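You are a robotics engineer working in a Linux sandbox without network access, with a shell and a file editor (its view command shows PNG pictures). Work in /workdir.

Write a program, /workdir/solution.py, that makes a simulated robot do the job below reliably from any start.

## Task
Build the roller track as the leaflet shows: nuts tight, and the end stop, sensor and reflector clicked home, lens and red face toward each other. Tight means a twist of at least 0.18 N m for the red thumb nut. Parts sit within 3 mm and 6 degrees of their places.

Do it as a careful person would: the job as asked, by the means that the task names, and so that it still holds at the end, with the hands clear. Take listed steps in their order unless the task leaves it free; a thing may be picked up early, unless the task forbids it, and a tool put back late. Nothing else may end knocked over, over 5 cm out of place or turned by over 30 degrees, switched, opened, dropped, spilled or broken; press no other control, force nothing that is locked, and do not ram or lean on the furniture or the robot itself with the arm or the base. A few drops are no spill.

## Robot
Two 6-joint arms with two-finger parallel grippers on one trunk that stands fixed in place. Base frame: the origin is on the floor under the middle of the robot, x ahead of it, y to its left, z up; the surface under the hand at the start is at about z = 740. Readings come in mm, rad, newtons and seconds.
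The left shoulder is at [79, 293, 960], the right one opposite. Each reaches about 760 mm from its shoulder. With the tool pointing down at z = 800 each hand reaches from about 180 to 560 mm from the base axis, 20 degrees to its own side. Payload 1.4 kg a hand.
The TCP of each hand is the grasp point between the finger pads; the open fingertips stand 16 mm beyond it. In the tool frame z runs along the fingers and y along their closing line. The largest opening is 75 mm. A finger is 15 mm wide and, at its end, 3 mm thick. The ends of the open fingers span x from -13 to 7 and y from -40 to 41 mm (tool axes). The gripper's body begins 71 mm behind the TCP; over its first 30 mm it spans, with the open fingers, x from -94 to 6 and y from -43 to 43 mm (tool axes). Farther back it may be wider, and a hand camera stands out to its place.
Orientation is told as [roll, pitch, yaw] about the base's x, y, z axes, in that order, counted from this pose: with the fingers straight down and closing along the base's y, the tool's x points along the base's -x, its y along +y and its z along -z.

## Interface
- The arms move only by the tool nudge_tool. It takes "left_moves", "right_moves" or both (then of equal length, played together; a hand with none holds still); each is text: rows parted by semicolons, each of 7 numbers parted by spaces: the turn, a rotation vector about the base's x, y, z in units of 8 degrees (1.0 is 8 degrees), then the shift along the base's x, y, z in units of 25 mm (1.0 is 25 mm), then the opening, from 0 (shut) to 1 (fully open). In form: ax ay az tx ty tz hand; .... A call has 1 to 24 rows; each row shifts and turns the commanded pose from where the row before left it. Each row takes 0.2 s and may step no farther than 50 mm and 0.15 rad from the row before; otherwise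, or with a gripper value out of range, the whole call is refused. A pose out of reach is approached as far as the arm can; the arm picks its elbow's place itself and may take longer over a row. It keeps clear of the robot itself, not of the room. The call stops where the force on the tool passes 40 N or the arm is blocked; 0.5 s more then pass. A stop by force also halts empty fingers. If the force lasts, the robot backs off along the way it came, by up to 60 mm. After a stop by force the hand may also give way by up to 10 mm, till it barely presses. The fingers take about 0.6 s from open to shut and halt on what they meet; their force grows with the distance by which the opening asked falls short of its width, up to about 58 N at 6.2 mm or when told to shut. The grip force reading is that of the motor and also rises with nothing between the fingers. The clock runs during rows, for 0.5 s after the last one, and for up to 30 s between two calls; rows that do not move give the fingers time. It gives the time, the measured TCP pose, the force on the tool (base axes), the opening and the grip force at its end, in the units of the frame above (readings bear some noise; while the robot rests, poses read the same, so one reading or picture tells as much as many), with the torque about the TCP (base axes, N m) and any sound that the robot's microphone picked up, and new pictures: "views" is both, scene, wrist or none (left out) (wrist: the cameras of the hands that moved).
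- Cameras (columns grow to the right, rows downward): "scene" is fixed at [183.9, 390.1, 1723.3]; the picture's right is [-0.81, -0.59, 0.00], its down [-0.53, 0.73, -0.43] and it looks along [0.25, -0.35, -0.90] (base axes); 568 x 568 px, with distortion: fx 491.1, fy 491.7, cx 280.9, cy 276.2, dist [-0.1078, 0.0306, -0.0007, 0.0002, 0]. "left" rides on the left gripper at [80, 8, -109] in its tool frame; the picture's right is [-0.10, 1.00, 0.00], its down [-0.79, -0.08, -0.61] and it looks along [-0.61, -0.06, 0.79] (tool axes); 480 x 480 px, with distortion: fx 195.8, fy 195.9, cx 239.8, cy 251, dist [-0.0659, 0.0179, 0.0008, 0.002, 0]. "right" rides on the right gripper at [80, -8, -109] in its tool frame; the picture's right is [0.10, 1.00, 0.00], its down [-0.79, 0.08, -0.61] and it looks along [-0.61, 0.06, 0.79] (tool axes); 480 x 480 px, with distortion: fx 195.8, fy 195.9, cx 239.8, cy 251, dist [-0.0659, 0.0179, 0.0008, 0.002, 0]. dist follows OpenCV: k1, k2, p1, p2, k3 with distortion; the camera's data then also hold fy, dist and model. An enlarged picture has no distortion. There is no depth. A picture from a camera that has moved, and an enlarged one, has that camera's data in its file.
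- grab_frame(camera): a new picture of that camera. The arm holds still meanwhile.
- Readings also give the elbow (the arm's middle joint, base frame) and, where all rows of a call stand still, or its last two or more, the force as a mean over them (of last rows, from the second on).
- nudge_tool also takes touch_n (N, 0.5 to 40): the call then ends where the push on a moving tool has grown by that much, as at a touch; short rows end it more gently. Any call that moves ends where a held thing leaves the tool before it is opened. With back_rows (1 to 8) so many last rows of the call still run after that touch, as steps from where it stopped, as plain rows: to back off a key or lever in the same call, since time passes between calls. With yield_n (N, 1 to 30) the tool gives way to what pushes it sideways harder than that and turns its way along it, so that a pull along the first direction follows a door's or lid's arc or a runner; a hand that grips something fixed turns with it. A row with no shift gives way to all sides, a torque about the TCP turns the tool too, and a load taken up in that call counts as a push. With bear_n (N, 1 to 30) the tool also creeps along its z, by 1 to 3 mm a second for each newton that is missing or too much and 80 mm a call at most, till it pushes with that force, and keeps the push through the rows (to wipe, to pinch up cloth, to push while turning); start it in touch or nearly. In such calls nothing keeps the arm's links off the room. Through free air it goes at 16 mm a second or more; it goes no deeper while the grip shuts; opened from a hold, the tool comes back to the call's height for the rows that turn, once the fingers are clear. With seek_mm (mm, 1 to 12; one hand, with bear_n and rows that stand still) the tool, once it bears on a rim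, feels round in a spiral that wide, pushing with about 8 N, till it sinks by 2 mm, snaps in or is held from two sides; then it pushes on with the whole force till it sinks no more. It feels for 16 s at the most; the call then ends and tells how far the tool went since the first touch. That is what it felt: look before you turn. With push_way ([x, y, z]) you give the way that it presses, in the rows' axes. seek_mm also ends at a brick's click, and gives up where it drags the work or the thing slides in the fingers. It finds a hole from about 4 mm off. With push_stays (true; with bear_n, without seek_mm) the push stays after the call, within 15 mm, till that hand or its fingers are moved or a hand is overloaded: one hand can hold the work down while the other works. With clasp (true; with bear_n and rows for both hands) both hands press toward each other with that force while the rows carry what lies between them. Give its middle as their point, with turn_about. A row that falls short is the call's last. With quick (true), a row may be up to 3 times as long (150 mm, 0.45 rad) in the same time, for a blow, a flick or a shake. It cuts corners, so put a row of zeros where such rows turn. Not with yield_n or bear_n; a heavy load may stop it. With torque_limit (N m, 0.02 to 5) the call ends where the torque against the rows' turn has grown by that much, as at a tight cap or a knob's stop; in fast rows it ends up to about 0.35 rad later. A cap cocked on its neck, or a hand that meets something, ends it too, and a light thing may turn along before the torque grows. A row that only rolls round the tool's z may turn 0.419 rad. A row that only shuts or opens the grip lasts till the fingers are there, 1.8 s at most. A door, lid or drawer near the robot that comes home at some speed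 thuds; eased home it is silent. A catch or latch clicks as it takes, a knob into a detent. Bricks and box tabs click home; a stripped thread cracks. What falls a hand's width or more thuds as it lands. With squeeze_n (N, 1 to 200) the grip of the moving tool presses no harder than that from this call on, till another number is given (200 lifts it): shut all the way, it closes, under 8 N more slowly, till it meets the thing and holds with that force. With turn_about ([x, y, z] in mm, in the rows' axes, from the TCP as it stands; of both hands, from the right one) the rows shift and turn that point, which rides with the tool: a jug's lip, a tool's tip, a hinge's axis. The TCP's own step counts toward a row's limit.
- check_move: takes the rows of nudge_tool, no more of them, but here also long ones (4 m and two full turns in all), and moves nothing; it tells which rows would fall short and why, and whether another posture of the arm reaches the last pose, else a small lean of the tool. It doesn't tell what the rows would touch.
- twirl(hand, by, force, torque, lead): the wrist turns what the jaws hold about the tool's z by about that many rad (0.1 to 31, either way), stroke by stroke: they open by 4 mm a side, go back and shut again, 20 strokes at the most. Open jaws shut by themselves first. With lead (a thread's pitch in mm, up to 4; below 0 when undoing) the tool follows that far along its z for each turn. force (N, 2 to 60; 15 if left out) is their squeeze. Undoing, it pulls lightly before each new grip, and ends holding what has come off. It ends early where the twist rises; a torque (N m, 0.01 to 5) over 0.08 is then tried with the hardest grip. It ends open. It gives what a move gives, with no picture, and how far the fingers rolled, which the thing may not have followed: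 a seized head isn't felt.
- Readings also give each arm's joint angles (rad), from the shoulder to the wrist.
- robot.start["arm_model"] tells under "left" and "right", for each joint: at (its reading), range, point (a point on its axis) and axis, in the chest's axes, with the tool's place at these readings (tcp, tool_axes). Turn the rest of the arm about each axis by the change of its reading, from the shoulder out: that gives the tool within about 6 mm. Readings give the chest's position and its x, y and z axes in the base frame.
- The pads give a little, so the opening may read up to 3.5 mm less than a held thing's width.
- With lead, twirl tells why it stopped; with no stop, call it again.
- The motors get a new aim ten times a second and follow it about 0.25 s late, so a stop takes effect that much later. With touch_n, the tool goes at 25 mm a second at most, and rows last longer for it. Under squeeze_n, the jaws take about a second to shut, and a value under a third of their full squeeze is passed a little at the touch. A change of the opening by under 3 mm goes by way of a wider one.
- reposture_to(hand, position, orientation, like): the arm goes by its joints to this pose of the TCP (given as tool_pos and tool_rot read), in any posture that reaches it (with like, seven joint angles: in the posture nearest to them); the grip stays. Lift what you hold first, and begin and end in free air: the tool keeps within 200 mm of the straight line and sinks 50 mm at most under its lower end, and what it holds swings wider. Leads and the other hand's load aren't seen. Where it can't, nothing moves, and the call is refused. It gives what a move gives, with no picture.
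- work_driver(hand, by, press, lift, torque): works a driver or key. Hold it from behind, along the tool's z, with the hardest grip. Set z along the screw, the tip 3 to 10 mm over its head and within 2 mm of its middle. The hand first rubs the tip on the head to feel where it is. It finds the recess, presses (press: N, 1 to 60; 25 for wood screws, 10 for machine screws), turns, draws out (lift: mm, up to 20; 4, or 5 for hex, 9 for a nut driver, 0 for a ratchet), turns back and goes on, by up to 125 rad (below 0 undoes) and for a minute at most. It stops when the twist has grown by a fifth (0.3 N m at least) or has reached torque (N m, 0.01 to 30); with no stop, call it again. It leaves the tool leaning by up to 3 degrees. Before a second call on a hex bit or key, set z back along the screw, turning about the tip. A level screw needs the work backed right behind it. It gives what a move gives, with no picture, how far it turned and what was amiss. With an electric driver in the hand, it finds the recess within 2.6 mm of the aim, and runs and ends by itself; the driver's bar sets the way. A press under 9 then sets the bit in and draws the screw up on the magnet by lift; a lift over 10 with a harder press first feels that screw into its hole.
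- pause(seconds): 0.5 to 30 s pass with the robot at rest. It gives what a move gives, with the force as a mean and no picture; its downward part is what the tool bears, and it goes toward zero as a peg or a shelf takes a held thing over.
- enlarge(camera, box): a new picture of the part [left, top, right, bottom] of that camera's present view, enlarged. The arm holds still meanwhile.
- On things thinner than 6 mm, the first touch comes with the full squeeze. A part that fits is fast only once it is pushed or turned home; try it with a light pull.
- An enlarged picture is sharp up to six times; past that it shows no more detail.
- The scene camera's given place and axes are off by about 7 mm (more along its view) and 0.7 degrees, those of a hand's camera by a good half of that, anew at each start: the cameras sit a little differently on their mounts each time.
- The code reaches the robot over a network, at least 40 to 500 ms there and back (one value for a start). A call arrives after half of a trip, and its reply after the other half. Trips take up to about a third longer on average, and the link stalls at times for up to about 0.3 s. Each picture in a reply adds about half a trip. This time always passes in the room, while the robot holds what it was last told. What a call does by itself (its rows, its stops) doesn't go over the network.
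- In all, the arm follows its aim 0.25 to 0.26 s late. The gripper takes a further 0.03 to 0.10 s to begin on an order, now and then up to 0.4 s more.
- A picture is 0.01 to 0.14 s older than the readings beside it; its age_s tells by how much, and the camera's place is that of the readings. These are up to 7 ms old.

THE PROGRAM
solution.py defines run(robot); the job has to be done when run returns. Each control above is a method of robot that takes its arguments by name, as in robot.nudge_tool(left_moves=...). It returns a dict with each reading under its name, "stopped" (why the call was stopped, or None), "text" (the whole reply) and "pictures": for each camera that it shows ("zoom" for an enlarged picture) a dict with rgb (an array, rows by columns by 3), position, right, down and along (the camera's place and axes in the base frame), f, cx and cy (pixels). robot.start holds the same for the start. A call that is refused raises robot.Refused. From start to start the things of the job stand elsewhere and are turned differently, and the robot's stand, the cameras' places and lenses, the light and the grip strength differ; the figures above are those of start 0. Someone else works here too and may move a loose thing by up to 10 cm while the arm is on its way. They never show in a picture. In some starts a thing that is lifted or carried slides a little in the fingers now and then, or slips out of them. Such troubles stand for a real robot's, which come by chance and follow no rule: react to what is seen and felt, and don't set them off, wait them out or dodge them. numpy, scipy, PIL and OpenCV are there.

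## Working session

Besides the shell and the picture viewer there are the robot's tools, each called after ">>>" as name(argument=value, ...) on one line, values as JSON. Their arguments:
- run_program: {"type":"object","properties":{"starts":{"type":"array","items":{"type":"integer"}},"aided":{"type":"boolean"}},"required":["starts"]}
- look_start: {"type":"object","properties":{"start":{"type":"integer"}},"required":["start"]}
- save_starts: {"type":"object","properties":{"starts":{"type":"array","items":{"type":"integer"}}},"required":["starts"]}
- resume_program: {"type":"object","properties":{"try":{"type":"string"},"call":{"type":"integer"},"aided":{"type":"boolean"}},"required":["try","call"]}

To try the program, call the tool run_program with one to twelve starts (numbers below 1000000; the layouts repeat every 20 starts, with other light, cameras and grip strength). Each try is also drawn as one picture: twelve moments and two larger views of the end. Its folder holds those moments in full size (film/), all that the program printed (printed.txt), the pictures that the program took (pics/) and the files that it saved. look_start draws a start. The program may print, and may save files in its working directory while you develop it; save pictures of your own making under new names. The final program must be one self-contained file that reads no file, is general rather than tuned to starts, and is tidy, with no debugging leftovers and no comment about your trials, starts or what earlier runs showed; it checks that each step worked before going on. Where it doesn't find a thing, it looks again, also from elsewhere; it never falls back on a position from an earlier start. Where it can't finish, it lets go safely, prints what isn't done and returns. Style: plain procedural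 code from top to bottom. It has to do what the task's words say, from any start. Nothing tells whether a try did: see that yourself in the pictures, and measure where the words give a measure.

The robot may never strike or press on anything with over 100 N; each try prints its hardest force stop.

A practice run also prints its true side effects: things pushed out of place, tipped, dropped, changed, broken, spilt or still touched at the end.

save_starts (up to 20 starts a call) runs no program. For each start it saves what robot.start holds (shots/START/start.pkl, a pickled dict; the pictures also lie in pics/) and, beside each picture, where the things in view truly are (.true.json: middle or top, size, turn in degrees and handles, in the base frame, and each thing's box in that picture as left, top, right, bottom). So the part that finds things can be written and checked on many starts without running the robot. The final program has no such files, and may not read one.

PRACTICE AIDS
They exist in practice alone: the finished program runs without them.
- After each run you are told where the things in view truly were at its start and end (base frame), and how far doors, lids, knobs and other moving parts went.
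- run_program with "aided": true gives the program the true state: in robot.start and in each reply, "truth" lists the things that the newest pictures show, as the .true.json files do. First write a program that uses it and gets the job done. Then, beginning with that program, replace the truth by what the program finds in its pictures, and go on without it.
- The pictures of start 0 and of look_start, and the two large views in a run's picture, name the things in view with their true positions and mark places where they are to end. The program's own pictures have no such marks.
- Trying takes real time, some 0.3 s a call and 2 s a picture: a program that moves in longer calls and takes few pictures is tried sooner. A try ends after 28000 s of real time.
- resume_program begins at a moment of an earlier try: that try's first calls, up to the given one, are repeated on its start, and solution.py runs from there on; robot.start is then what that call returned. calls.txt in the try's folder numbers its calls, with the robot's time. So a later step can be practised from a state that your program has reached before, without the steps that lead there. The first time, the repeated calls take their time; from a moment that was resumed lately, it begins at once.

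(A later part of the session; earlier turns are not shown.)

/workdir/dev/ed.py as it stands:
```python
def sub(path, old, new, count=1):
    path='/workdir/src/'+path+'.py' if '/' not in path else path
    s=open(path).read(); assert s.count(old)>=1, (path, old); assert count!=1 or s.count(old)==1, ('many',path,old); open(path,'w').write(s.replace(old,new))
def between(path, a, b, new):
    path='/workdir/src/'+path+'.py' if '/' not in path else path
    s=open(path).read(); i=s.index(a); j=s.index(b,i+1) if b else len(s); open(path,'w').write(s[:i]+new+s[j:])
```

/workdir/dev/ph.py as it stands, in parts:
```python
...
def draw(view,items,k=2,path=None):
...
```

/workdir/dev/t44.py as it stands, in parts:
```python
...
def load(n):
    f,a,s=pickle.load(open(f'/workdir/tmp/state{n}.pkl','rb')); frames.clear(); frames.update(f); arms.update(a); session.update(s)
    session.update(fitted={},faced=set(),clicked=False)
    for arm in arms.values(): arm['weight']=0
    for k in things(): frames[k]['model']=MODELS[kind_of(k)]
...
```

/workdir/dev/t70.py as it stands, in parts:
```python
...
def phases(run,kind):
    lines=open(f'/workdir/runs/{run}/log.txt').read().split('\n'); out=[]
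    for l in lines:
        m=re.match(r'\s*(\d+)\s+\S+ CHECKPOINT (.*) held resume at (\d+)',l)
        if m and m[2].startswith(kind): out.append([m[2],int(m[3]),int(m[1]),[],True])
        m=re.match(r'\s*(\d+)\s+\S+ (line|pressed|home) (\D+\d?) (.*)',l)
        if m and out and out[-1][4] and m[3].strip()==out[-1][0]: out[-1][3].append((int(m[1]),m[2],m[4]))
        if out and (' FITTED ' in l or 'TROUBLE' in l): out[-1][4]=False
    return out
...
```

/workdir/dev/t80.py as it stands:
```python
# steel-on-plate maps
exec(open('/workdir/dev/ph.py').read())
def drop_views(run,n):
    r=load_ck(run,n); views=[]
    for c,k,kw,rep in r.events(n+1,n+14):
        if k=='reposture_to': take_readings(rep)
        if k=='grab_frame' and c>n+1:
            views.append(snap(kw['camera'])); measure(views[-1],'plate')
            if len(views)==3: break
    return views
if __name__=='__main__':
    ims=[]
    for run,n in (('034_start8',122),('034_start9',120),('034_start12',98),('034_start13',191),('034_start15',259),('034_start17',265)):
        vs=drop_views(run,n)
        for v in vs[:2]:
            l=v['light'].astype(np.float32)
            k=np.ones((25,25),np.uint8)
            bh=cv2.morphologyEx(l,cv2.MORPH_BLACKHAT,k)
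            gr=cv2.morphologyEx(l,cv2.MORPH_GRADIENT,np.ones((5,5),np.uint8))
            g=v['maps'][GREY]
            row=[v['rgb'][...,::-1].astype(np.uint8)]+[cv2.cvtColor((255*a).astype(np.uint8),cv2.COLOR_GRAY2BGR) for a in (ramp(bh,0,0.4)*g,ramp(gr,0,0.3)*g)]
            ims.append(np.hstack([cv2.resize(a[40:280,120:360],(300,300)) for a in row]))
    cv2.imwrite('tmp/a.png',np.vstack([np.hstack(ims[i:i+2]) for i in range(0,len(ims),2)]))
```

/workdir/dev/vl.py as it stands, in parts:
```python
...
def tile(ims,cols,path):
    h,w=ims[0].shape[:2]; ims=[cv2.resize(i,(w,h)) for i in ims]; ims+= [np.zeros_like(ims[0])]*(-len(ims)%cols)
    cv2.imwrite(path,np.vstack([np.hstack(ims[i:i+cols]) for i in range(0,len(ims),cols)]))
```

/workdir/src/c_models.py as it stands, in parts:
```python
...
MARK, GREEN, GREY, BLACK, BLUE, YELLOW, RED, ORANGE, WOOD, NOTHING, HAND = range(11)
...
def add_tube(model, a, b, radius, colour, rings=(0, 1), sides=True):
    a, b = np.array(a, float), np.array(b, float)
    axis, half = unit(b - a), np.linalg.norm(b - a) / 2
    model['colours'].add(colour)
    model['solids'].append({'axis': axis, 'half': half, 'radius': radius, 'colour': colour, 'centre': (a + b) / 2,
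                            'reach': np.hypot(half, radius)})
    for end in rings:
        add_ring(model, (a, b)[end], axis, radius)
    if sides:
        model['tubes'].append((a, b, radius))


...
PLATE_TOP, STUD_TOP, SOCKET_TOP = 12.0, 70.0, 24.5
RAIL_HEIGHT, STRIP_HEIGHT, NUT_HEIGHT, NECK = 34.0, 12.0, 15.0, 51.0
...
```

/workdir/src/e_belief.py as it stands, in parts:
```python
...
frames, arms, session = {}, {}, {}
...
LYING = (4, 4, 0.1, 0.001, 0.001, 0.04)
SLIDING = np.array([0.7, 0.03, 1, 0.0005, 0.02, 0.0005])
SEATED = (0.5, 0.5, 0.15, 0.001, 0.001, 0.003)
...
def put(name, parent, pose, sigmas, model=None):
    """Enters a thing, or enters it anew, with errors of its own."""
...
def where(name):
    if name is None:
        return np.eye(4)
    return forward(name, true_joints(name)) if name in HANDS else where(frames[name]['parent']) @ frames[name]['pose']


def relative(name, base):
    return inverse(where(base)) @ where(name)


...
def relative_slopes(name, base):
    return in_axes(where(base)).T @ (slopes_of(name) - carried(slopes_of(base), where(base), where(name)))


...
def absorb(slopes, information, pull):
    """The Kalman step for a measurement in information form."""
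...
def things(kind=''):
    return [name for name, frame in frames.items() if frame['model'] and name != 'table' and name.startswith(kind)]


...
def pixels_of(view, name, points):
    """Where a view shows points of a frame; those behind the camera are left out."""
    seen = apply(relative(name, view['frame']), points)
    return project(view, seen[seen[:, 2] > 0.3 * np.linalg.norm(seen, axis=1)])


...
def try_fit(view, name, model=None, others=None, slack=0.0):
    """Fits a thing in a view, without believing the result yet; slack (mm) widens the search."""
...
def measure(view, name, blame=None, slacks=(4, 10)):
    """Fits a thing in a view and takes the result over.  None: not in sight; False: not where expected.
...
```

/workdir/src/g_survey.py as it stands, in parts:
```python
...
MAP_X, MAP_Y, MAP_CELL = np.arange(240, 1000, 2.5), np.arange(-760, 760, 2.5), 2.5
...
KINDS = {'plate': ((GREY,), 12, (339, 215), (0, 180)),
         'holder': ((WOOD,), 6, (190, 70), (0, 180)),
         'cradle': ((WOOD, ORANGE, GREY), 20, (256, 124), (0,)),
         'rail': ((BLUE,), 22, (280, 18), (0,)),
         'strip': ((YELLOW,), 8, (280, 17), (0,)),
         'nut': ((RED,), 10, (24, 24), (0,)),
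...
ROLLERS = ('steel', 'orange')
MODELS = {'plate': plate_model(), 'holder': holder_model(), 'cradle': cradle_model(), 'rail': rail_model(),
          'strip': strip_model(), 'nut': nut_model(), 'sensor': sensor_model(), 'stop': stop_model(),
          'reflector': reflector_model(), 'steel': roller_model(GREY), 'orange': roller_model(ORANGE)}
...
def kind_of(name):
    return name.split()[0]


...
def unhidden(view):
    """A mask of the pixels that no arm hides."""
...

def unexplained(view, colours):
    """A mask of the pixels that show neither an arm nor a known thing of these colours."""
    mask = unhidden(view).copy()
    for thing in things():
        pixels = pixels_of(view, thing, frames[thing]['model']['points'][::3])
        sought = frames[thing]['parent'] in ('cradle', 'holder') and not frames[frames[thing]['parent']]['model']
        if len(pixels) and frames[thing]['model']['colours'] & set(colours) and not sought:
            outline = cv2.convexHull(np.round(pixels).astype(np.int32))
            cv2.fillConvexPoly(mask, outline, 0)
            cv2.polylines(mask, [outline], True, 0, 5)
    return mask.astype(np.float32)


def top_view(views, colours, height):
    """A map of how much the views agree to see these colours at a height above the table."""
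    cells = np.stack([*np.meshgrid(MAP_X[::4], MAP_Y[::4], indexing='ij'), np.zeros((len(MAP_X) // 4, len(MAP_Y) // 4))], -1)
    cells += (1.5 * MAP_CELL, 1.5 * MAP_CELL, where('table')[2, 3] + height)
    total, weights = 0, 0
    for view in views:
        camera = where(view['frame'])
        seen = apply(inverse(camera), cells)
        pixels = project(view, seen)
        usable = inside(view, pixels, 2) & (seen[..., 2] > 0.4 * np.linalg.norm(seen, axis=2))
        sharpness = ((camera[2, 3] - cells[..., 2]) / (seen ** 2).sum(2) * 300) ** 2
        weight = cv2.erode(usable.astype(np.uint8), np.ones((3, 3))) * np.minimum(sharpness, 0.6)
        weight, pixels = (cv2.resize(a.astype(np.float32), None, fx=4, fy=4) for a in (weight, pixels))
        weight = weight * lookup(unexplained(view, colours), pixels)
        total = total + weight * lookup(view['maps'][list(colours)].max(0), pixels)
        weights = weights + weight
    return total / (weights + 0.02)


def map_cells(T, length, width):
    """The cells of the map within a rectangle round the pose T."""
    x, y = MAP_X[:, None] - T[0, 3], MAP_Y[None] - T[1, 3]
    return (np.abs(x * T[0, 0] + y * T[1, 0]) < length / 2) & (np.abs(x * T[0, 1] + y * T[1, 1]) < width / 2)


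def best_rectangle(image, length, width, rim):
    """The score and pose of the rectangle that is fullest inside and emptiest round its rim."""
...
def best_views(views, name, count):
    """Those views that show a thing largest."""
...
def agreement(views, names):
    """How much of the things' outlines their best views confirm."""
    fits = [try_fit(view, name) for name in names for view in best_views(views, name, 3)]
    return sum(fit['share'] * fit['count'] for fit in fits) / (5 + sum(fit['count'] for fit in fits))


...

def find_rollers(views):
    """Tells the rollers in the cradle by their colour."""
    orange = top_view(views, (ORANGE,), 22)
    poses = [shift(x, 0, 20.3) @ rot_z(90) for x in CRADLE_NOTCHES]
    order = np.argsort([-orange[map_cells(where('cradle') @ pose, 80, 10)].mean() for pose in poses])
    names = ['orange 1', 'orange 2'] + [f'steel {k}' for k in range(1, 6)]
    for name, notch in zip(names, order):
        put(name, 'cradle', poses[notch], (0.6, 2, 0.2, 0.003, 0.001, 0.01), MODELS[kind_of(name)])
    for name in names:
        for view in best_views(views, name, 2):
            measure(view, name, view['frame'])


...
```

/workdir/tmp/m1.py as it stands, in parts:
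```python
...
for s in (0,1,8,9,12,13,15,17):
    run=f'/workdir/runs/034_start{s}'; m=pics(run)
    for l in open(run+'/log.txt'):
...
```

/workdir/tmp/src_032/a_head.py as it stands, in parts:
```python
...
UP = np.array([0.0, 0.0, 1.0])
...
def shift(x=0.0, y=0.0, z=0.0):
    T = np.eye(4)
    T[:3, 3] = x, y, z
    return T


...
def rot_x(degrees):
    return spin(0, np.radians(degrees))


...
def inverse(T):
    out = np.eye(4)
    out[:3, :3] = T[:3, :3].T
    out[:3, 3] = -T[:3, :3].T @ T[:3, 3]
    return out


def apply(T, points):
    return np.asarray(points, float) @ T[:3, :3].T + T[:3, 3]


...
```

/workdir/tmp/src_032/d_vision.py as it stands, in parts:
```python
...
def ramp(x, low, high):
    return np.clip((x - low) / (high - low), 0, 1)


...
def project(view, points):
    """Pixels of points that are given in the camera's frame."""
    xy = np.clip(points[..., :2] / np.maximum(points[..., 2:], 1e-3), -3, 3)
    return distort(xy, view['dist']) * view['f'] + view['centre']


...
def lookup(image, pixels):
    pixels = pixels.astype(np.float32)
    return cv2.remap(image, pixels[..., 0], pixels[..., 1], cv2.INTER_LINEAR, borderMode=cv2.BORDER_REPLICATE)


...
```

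View /workdir/tmp/a.png

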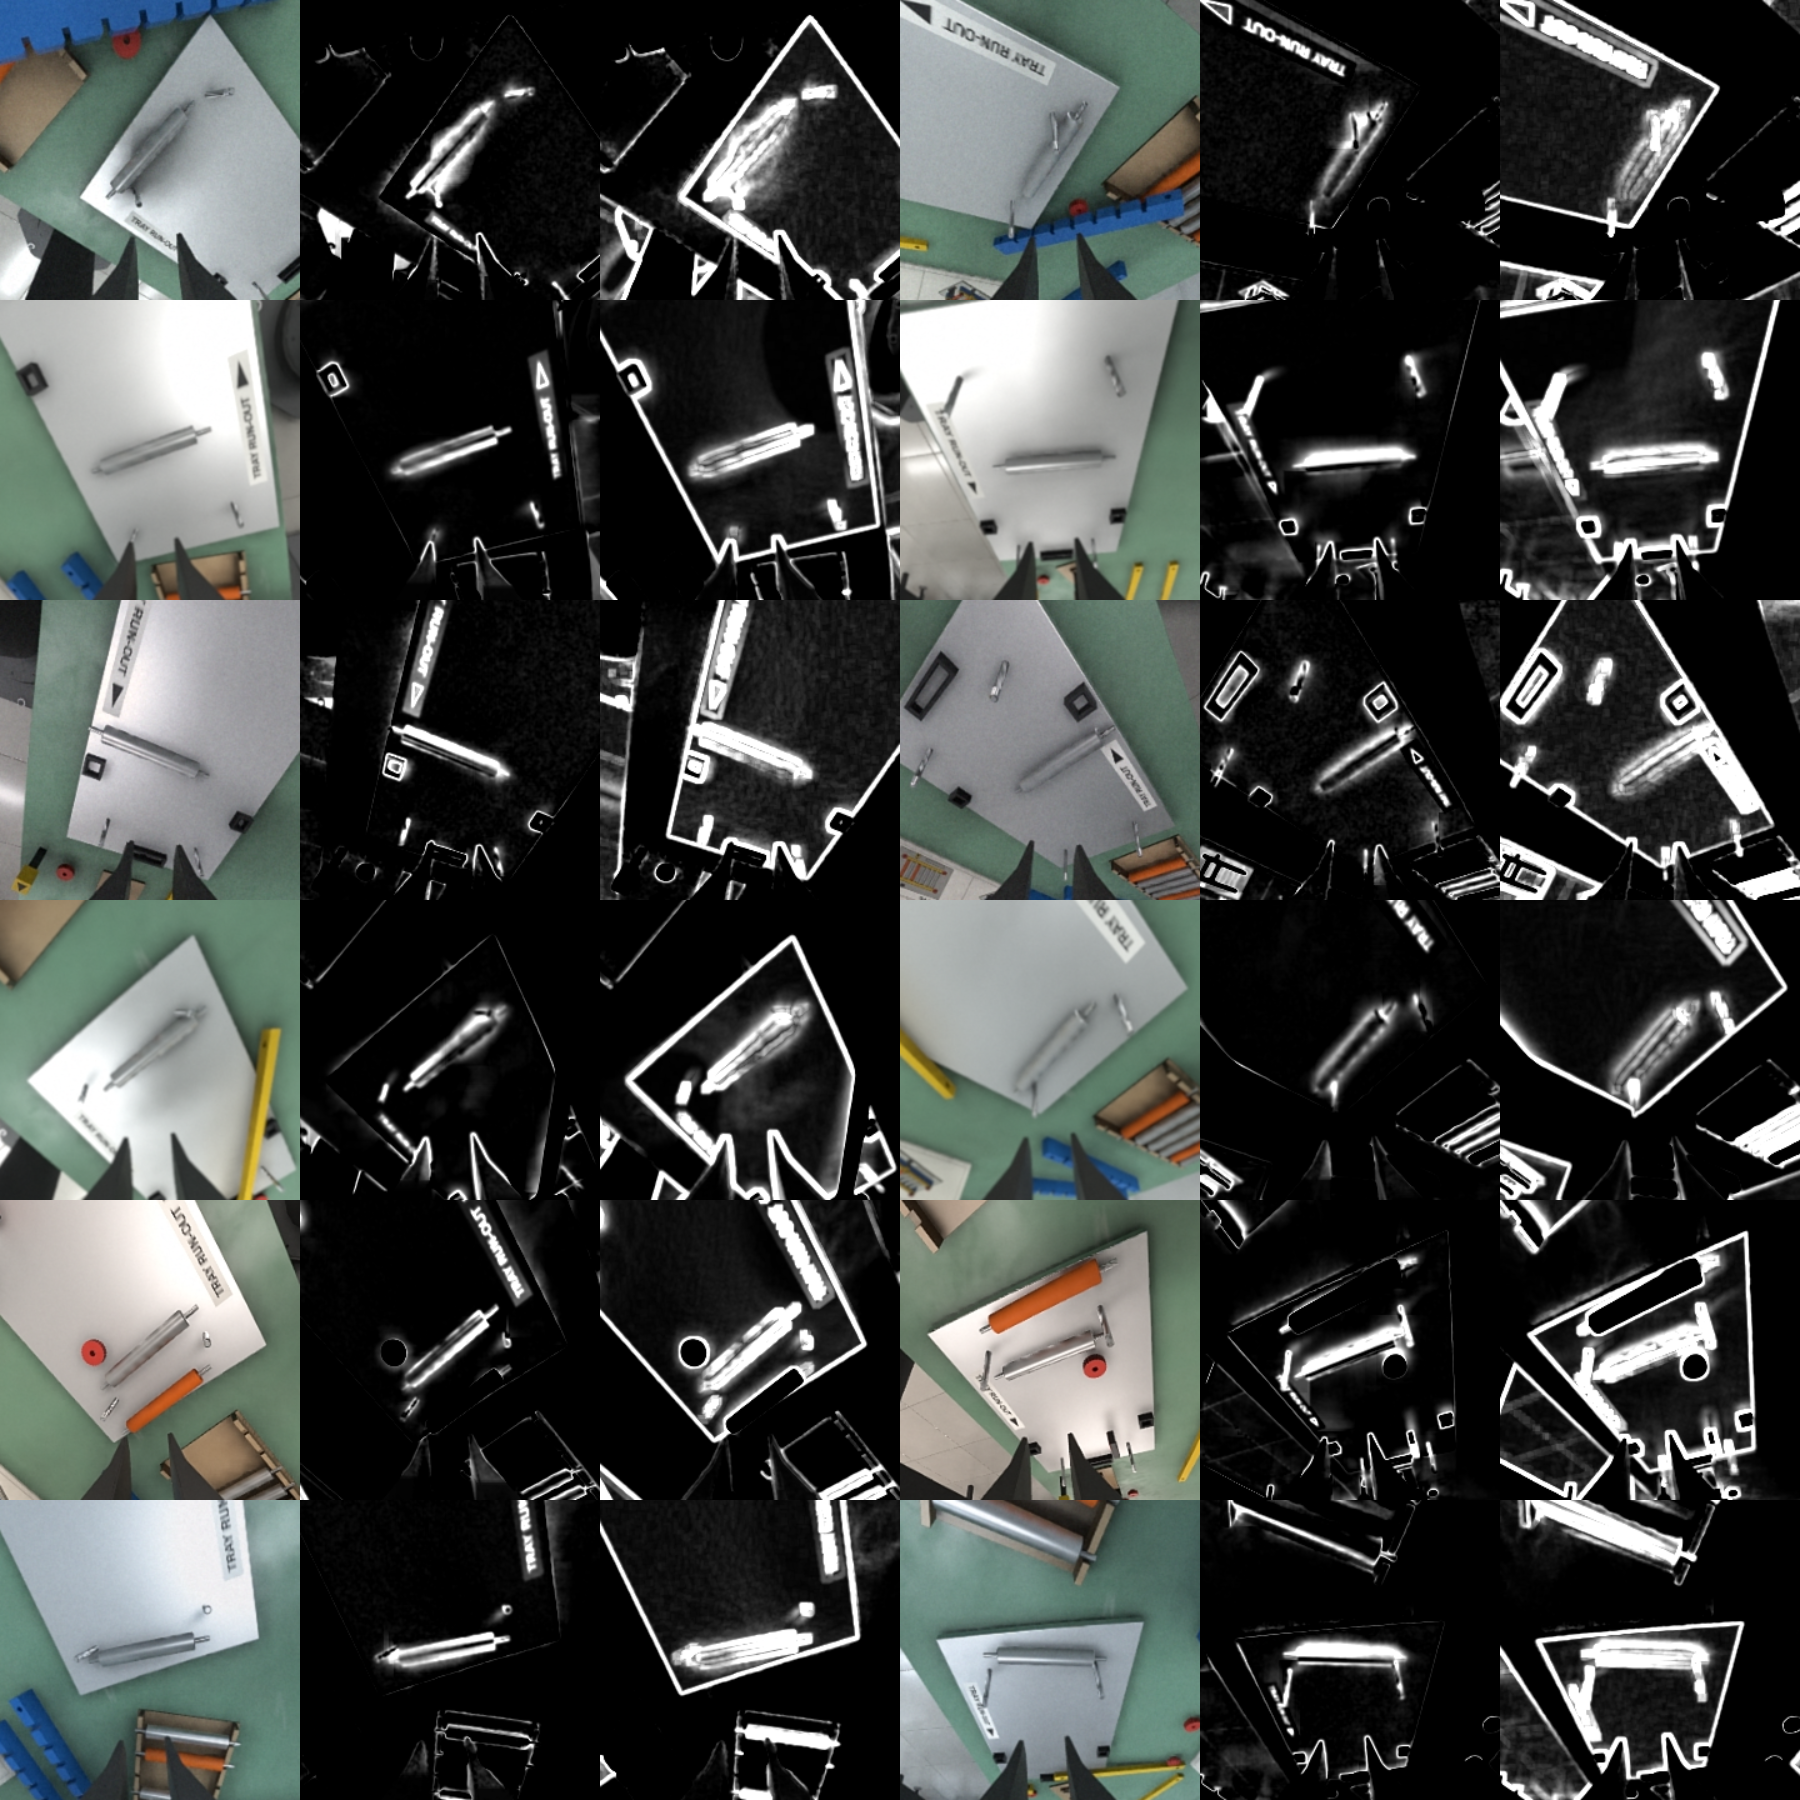

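```bash
cd /workdir && cp -r src tmp/src_034 && cat > tmp/e1.py <<'E'
import sys; sys.path.insert(0,'dev')
from ed import *
sub('c_models', """    model['solids'].append({'axis': axis, 'half': half, 'radius': radius, 'colour': colour, 'centre': (a + b) / 2,
                            'reach': np.hypot(half, radius)})""", """    model['solids'].append({'axis': axis, 'half': half, 'radius': radius, 'colour': colour, 'centre': (a + b) / 2,
                            'corners': np.array([a, b]), 'reach': np.hypot(half, radius)})""")
between('g_survey', "def unexplained(view, colours):", "def top_view(", '''def covered(view, pieces):
    """A mask of the pixels within the outlines of pieces, each of which is a frame and points of it."""
    mask = np.zeros(view['light'].shape, np.uint8)
    for name, points in pieces:
        pixels = pixels_of(view, name, points)
        if len(pixels):
            outline = cv2.convexHull(np.round(pixels).astype(np.int32))
            cv2.fillConvexPoly(mask, outline, 1)
            cv2.polylines(mask, [outline], True, 1, 5)
    return mask


def evidence(view, colours):
    """A map of how much a view shows these colours, and a mask of where no arm or known thing accounts for them."""
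    maps, pieces = {colour: view['maps'][colour] for colour in colours}, []
    for thing in things():
        model, stand = frames[thing]['model'], frames[thing]['parent']
        if thing == 'plate':
            pieces += [(thing, solid['corners']) for solid in model['solids'][1:]]
        elif model['colours'] & set(colours) and (stand not in ('cradle', 'holder') or frames[stand]['model']):
            pieces.append((thing, model['points'][::3]))
    if GREY in colours and 'plate' in things():    # on the plate, steel shows by its shading alone
        points = MODELS['plate']['points']
        plate = covered(view, [('plate', points[points[:, 2] == PLATE_TOP])])
        shading = ramp(cv2.morphologyEx(view['light'], cv2.MORPH_GRADIENT, np.ones((5, 5))), 0.06, 0.15)
        maps[GREY] = maps[GREY] * (1 - plate + shading * cv2.erode(plate, np.ones((17, 17))))
    return np.max(list(maps.values()), axis=0).astype(np.float32), (unhidden(view) * (1 - covered(view, pieces))).astype(np.float32)


''')
sub('g_survey', """        weight = weight * lookup(unexplained(view, colours), pixels)
        total = total + weight * lookup(view['maps'][list(colours)].max(0), pixels)
""", """        shown, open_to_view = evidence(view, colours)
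        weight = weight * lookup(open_to_view, pixels)
        total = total + weight * lookup(shown, pixels)
""")
sub('g_survey', "def find_rollers(views):", '''def poses_within(views, name, seed):
    """Poses of a thing round a seed, lying any way, that keep it within its colours in all these views; the best first."""
    model, (_, height, (length, _), _) = MODELS[kind_of(name)], KINDS[kind_of(name)]
    middle = height * UP * (kind_of(name) not in ROLLERS)
    points = model['points'][::len(model['points']) // 40] - middle
    points = np.vstack([points, points[::2] / 2])
    radii = np.sqrt(np.mean(points ** 2, axis=0) @ (1 - np.eye(3)))
    outsides = []
    for view in views:
        shown, open_to_view = evidence(view, model['colours'] - {MARK})
        mask = (shown * open_to_view > 0.5).astype(np.uint8)
        outside = cv2.distanceTransform(1 - mask, cv2.DIST_L2, 3) - cv2.distanceTransform(mask, cv2.DIST_L2, 3)
        outsides.append(np.sqrt(np.maximum(np.where(open_to_view, outside, np.minimum(outside, 2)), -2) + 4))
    cameras, to_plate = [relative('table', view['frame']) for view in views], relative('table', 'plate')

    def misfit(turns, places):
        placed = np.einsum('nij,pj->npi', turns, points) + places[:, None]
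        floor = PLATE_TOP * np.all(np.abs(apply(to_plate, placed)[..., :2]) < (165, 103), axis=-1)
        lowest = (placed[..., 2] - floor).min(1)
        outside = [lookup(image, project(view, apply(T, placed))).mean(1) for view, image, T in zip(views, outsides, cameras)]
        return np.mean(outside, axis=0) + 0.05 * np.maximum(-lowest, 0) + 0.003 * lowest - 0.2 * np.abs(turns[:, 2]).max(1)

    random, count = np.random.default_rng(0), 240
    rolled = [(seed @ rot_x(roll))[:3, :3] for roll in np.linspace(0, 360, count)]
    turns = np.array(rolled) if length > 100 else Rotation.from_quat(random.normal(size=(count, 4))).as_matrix()
    places, misfits = np.tile(seed[:3, 3], (count, 1)), np.full(count, np.inf)
    for step in np.geomspace(8, 0.4, 160):
        tried = turns @ Rotation.from_rotvec(random.normal(0, step / radii, (count, 3))).as_matrix(), random.normal(places, step)
        scores = misfit(*tried)
        better = scores < misfits
        turns[better], places[better], misfits[better] = tried[0][better], tried[1][better], scores[better]
    poses = np.tile(np.eye(4), (count, 1, 1))
    poses[:, :3, :3], poses[:, :3, 3] = turns, places - turns @ middle
    return poses[np.argsort(misfits)]


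def most_upright(name, pose):
    """Of the poses in which a thing looks the same, the one that is nearest to upright."""
    flips = {'strip': [shift(0, 0, STRIP_HEIGHT) @ rot_x(180)], 'stop': [shift(0, 0, 60) @ rot_x(180)]}.get(kind_of(name), [])
    rolls = [rot_x(roll) for roll in range(0, 360, 2)] * (kind_of(name) in ROLLERS)
    return max([pose] + [pose @ T for T in flips + rolls], key=lambda T: T[2, 2])


def supposing(name, pose, views):
    """How well the views confirm a thing near this pose, and its pose in them; the belief stays as it was."""
    put(name, 'table', pose, TUMBLED, MODELS[kind_of(name)])
    kept = [(entry, dict(entry)) for entry in (*frames.values(), *arms.values(), session)]
    session['cov'] = session['cov'].copy()
    for view in views:
        fit = try_fit(view, name)
        absorb(relative_slopes(name, view['frame']), fit['information'], fit['pull'])
    result = agreement(views, [name]), frames[name]['pose']
    for entry, before in kept:
        entry.update(before)
    frames[name]['model'] = None
    return result


def find_tumbled(name, views, near=None):
    """Looks for a part that may lie any way up and on top of other things, and measures it in the views."""
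    colours, _, (length, width), _ = KINDS[kind_of(name)]
    frames[name]['model'], guesses = None, []
    area = map_cells(near, length + 300, length + 300) if near is not None else np.ones((len(MAP_X), len(MAP_Y)), bool)
    images = {height: top_view(views, colours, height) for height in (8, 20, 32, 46, 62, 80)}
    for _ in range(3):
        seeds = [(*best_rectangle(image * area, length, width, 8 + width / 6), height) for height, image in images.items()]
        score, seed, height = max(seeds, key=lambda seed: seed[0])
        if score < 0.15 or max([guess[0] for guess in guesses], default=0) > 0.8:
            break
        area = area & ~map_cells(seed, length + 20, width + 20)
        put(name, 'table', seed, TUMBLED, MODELS[kind_of(name)])
        best, tried = best_views(views, name, 4), []
        frames[name]['model'] = None
        for pose in poses_within(best, name, shift(0, 0, height) @ seed)[:120] if len(best) > 1 else ():
            pose = most_upright(name, pose)
            if len(tried) < 8 and all(pose[2, :3] @ T[2, :3] < 0.94 or abs(pose[:3, 0] @ T[:3, 0]) < 0.9 and name[:3] != 'nut' for T in tried):
                tried.append(pose)
                guesses.append((*supposing(name, pose, best), best))
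                note('guess', name, score, height, pose[:3, 3], pose[2, :3], guesses[-1][0], guesses[-1][1][:3, 3], guesses[-1][1][2, :3])
    score, pose, best = max(guesses, key=lambda guess: guess[0], default=(0, None, None))
    if score > 0.5:
        put(name, 'table', pose, TUMBLED, MODELS[kind_of(name)])
        for view in best:
            measure(view, name, view['frame'])
    return score > 0.5


def find_rollers(views):''')
sub('e_belief', "SLIDING = ", "TUMBLED = (2.5, 2.5, 2.5, 0.08, 0.08, 0.08)\nSLIDING = ")
E
python tmp/e1.py && cat > dev/t81.py <<'E'
# bench of the tumbled finder on run 034: t81.py OUT starts... (env K = kinds)
exec(open('/workdir/dev/t80.py').read().split("if __name__")[0])
import re
V=os.environ.get('V'); kinds=os.environ.get('K','').split()
def note(kind,*a):
    if V and kind=='guess': print('    ',*[np.round(x,2) if not isinstance(x,str) else x for x in a[1:]])
ims=[]
for s in sys.argv[2:]:
    run=f'034_start{s}'; known={}; cache=f'/workdir/tmp/known_{s}.pkl'
    old=pickle.load(open(cache,'rb')) if os.path.exists(cache) else {}
    for l in open(f'/workdir/runs/{run}/log.txt'):
        g=re.search(r'CHECKPOINT dropped (\w+( \d)?) resume at (\d+)',l)
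        if not g: continue
        name,n=g[1],int(g[3])
        if kinds and kind_of(name) not in kinds:
            if name in old: known[name]=old[name]
            continue
        views=drop_views(run,n); last=where(name)
        for k,p in known.items(): put(k,'table',p,TUMBLED,MODELS[kind_of(k)])
        t=time.time(); ok=find_tumbled(name,views,last); t=time.time()-t
        T=frames[name]['pose']; sc=agreement(views,[name]) if ok else 0
        print(s,name,n,ok,'%.2f'%sc,'at',T[:3,3].round(0),'up',T[2,:3].round(2),'moved %.0f'%np.linalg.norm((where(name)-last)[:2,3]),'%.1fs'%t,flush=True)
        if ok: known[name]=T
        v=views[0]; Tc=relative(name,v['frame']) if ok else inverse(where(v['frame']))@shift(*last[:2,3],750)
        im=draw(v,[(MODELS[kind_of(name)],Tc,[],(255,0,255))] if ok else [],4)
        px=project(v,apply(Tc,MODELS[kind_of(name)]['points']))*4; c=(px.min(0)+px.max(0))/2; h=max(np.ptp(px,axis=0).max()/2+40,110 if ok else 400)
        im=cv2.resize(cv2.getRectSubPix(im,(int(2*h),int(2*h)),tuple(map(float,c))),(300,300),interpolation=cv2.INTER_AREA)
        cv2.putText(im,f'{s} {name} {sc:.2f} z{T[2,3]:.0f} u{T[2,2]:.2f}',(4,16),0,0.5,(0,0,255),2); ims.append(im)
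    pickle.dump({**old,**known},open(cache,'wb'))
tile(ims,6,sys.argv[1])
E
export OMP_NUM_THREADS=1 OPENBLAS_NUM_THREADS=1; (python dev/t81.py tmp/a.png 0 1 8 9 > tmp/a.txt 2>&1 & python dev/t81.py tmp/b.png 12 13 15 17 > tmp/b.txt 2>&1; wait); cat tmp/a.txt tmp/b.txt
```

```text
0 rail 1 63 True 0.97 at [440. -47.  13.] up [-0.    0.01  1.  ] moved 6 6.7s
0 steel 2 88 True 0.68 at [459. 130.  11.] up [-0.04  0.03  1.  ] moved 4 10.6s
0 nut 2 119 True 0.61 at [ 300. -294.   12.] up [ 0.99 -0.11 -0.13] moved 13 2.9s
0 orange 1 143 True 0.88 at [447. 218.  22.] up [0.01 0.02 1.  ] moved 2 5.9s
0 reflector 164 True 0.86 at [ 448. -293.    8.] up [ 0.94 -0.32  0.08] moved 11 3.2s
0 steel 1 186 True 0.51 at [452. 254.  18.] up [-0.    0.01  1.  ] moved 3 11.3s
0 strip 1 210 True 0.92 at [ 561. -453.    7.] up [0.   0.95 0.31] moved 7 8.3s
1 rail 1 93 True 0.79 at [503.  63. 103.] up [-0.03  0.44 -0.9 ] moved 11 12.8s
1 steel 2 113 True 0.64 at [387. 308.  21.] up [0.02 0.   1.  ] moved 1 13.7s
1 strip 1 139 True 0.97 at [ 573. -291.   13.] up [ 0.02 -0.97 -0.25] moved 18 7.9s
1 nut 3 161 True 0.72 at [ 346. -209.   13.] up [ 0.99  0.08 -0.07] moved 10 3.9s
1 stop 185 True 0.86 at [ 432. -397.    7.] up [0.03 0.96 0.29] moved 57 7.2s
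1 sensor 206 True 0.93 at [353. -84.  13.] up [0.01 0.   1.  ] moved 2 1.9s
1 reflector 228 True 0.82 at [ 486. -216.    6.] up [-0.02 -0.01  1.  ] moved 2 3.8s
1 nut 2 249 True 0.73 at [ 350. -230.   15.] up [ 0.95  0.04 -0.3 ] moved 101 4.1s
1 steel 4 272 False 0.00 at [234. 440.  10.] up [0.03 0.01 1.  ] moved 239 13.3s
1 rail 2 294 True 0.92 at [692. 353.   1.] up [0. 0. 1.] moved 0 8.9s
8 rail 2 99 True 0.93 at [523. 206.  27.] up [ 0.13 -0.99 -0.  ] moved 10 14.9s
8 steel 2 122 False 0.00 at [234. 185.  52.] up [0.75 0.01 0.66] moved 212 12.3s
8 strip 1 149 True 0.94 at [ 575. -314.    7.] up [0.02 0.97 0.26] moved 33 7.1s
8 stop 173 False 0.00 at [ 122. -344.   55.] up [-0.17 -0.88  0.45] moved 284 6.8s
8 sensor 192 True 0.92 at [ 347. -176.   13.] up [ 0.01 -0.    1.  ] moved 2 1.6s
8 reflector 214 True 0.75 at [ 395. -314.   20.] up [-0.98 -0.02 -0.18] moved 27 7.2s
8 nut 1 238 True 0.75 at [467. -93.  15.] up [0.42 0.88 0.2 ] moved 133 2.6s
8 steel 1 270 False 0.00 at [403. 316.  43.] up [0.4  0.01 0.92] moved 28 13.4s
8 rail 1 290 True 0.94 at [729. 330.   1.] up [-0.  0.  1.] moved 11 8.4s
9 rail 1 99 True 0.90 at [602. 299.   1.] up [ 0.01 -0.01  1.  ] moved 1 8.4s
9 steel 2 120 False 0.00 at [287. 251.  27.] up [-0.35 -0.01  0.94] moved 253 12.7s
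9 orange 1 156 True 0.80 at [449. 274.  22.] up [-0.02  0.08  1.  ] moved 1 15.8s
9 stop 177 True 0.81 at [ 539. -330.   17.] up [ 0.02 -1.   -0.02] moved 7 7.6s
9 sensor 196 True 0.83 at [ 384. -157.    0.] up [-0.02  0.01  1.  ] moved 1 2.1s
9 reflector 217 True 0.79 at [ 495. -152.    8.] up [ 1.    0.08 -0.04] moved 6 8.7s
9 steel 4 242 False 0.00 at [295. 252.   0.] up [0. 0. 1.] moved 244 12.7s
9 rail 2 264 False 0.00 at [568. -40.  18.] up [ 0.1  -0.59  0.8 ] moved 223 15.6s
12 steel 2 98 False 0.00 at [ 260. -178.   48.] up [-0.68 -0.01  0.74] moved 195 10.7s
12 strip 1 121 True 0.96 at [509. -62.  16.] up [ 0.   -0.99  0.12] moved 8 6.4s
12 nut 2 147 True 0.62 at [ 355. -255.    9.] up [ 0.09 -0.99  0.11] moved 11 2.9s
12 orange 1 168 True 0.86 at [424. 199.  25.] up [0.21 0.08 0.97] moved 3 5.8s
12 stop 188 True 0.85 at [ 451. -204.    1.] up [0. 0. 1.] moved 1 2.9s
12 sensor 208 True 0.84 at [ 317. -219.    1.] up [-0.  0.  1.] moved 2 1.2s
12 nut 1 236 True 0.94 at [ 474. -137.    7.] up [-0.07 -0.    1.  ] moved 58 2.7s
12 steel 1 260 True 0.57 at [416. 157.  10.] up [-0.02  0.02  1.  ] moved 51 12.2s
12 rail 1 282 True 0.95 at [548. 233.   1.] up [-0.    0.01  1.  ] moved 3 7.9s
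13 rail 1 79 True 0.95 at [616. 377.   1.] up [-0. -0.  1.] moved 3 8.2s
13 strip 1 101 True 0.88 at [509. -46.  26.] up [-0.07  0.99 -0.11] moved 15 7.7s
13 nut 1 122 True 0.68 at [ 356. -181.   10.] up [ 0.98 -0.09 -0.17] moved 11 4.7s
13 stop 141 False 0.00 at [ 323. -250.   45.] up [0.93 0.07 0.37] moved 134 6.6s
13 nut 2 162 True 0.68 at [ 477. -169.   12.] up [ 0.98  0.12 -0.16] moved 11 4.1s
13 steel 2 191 False 0.00 at [276. 272.  62.] up [-0.9  -0.    0.43] moved 242 12.6s
13 rail 2 213 True 0.94 at [723. 424.   1.] up [-0.   -0.01  1.  ] moved 2 8.7s
15 strip 1 103 True 0.95 at [ 630. -291.    2.] up [0.   0.99 0.14] moved 31 8.1s
15 nut 1 124 True 0.70 at [477.   2.  21.] up [ 0.07  1.   -0.01] moved 12 4.6s
15 orange 1 150 True 0.84 at [456.  83.  21.] up [-0.01  0.01  1.  ] moved 8 8.5s
15 stop 172 True 0.82 at [ 445. -416.    6.] up [-0.   -0.02  1.  ] moved 1 6.4s
15 sensor 191 True 0.83 at [ 352. -300.    0.] up [ 0.01 -0.01  1.  ] moved 2 2.2s
15 reflector 215 True 0.97 at [ 483. -226.   18.] up [ 0.01 -0.99  0.12] moved 6 7.6s
15 nut 3 235 True 0.63 at [ 314. -489.    9.] up [ 0.02 -0.99 -0.13] moved 81 4.2s
15 steel 2 259 False 0.00 at [202. 176.  28.] up [ 0.38 -0.01  0.92] moved 282 11.6s
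15 rail 2 281 True 0.79 at [596.  75.   7.] up [ 0.   -1.    0.02] moved 68 8.1s
17 rail 2 105 True 0.92 at [627. 188.   1.] up [ 0.   -0.01  1.  ] moved 2 7.1s
17 steel 2 125 True 0.66 at [437. 167.  19.] up [0.05 0.01 1.  ] moved 2 11.5s
17 strip 1 152 True 0.94 at [ 576. -245.   15.] up [0.11 0.97 0.23] moved 10 7.4s
17 orange 1 174 True 0.90 at [450. 200.  23.] up [-0.    0.04  1.  ] moved 2 8.3s
17 stop 195 True 0.86 at [ 498. -465.    8.] up [0.02 0.37 0.93] moved 2 4.5s
17 sensor 218 True 0.80 at [ 301. -292.   11.] up [-1.    0.    0.01] moved 26 2.0s
17 reflector 242 True 0.84 at [ 487. -269.    1.] up [-0.01  0.    1.  ] moved 1 4.7s
17 steel 4 265 False 0.00 at [448.  57.  21.] up [0. 0. 1.] moved 4 13.4s
```

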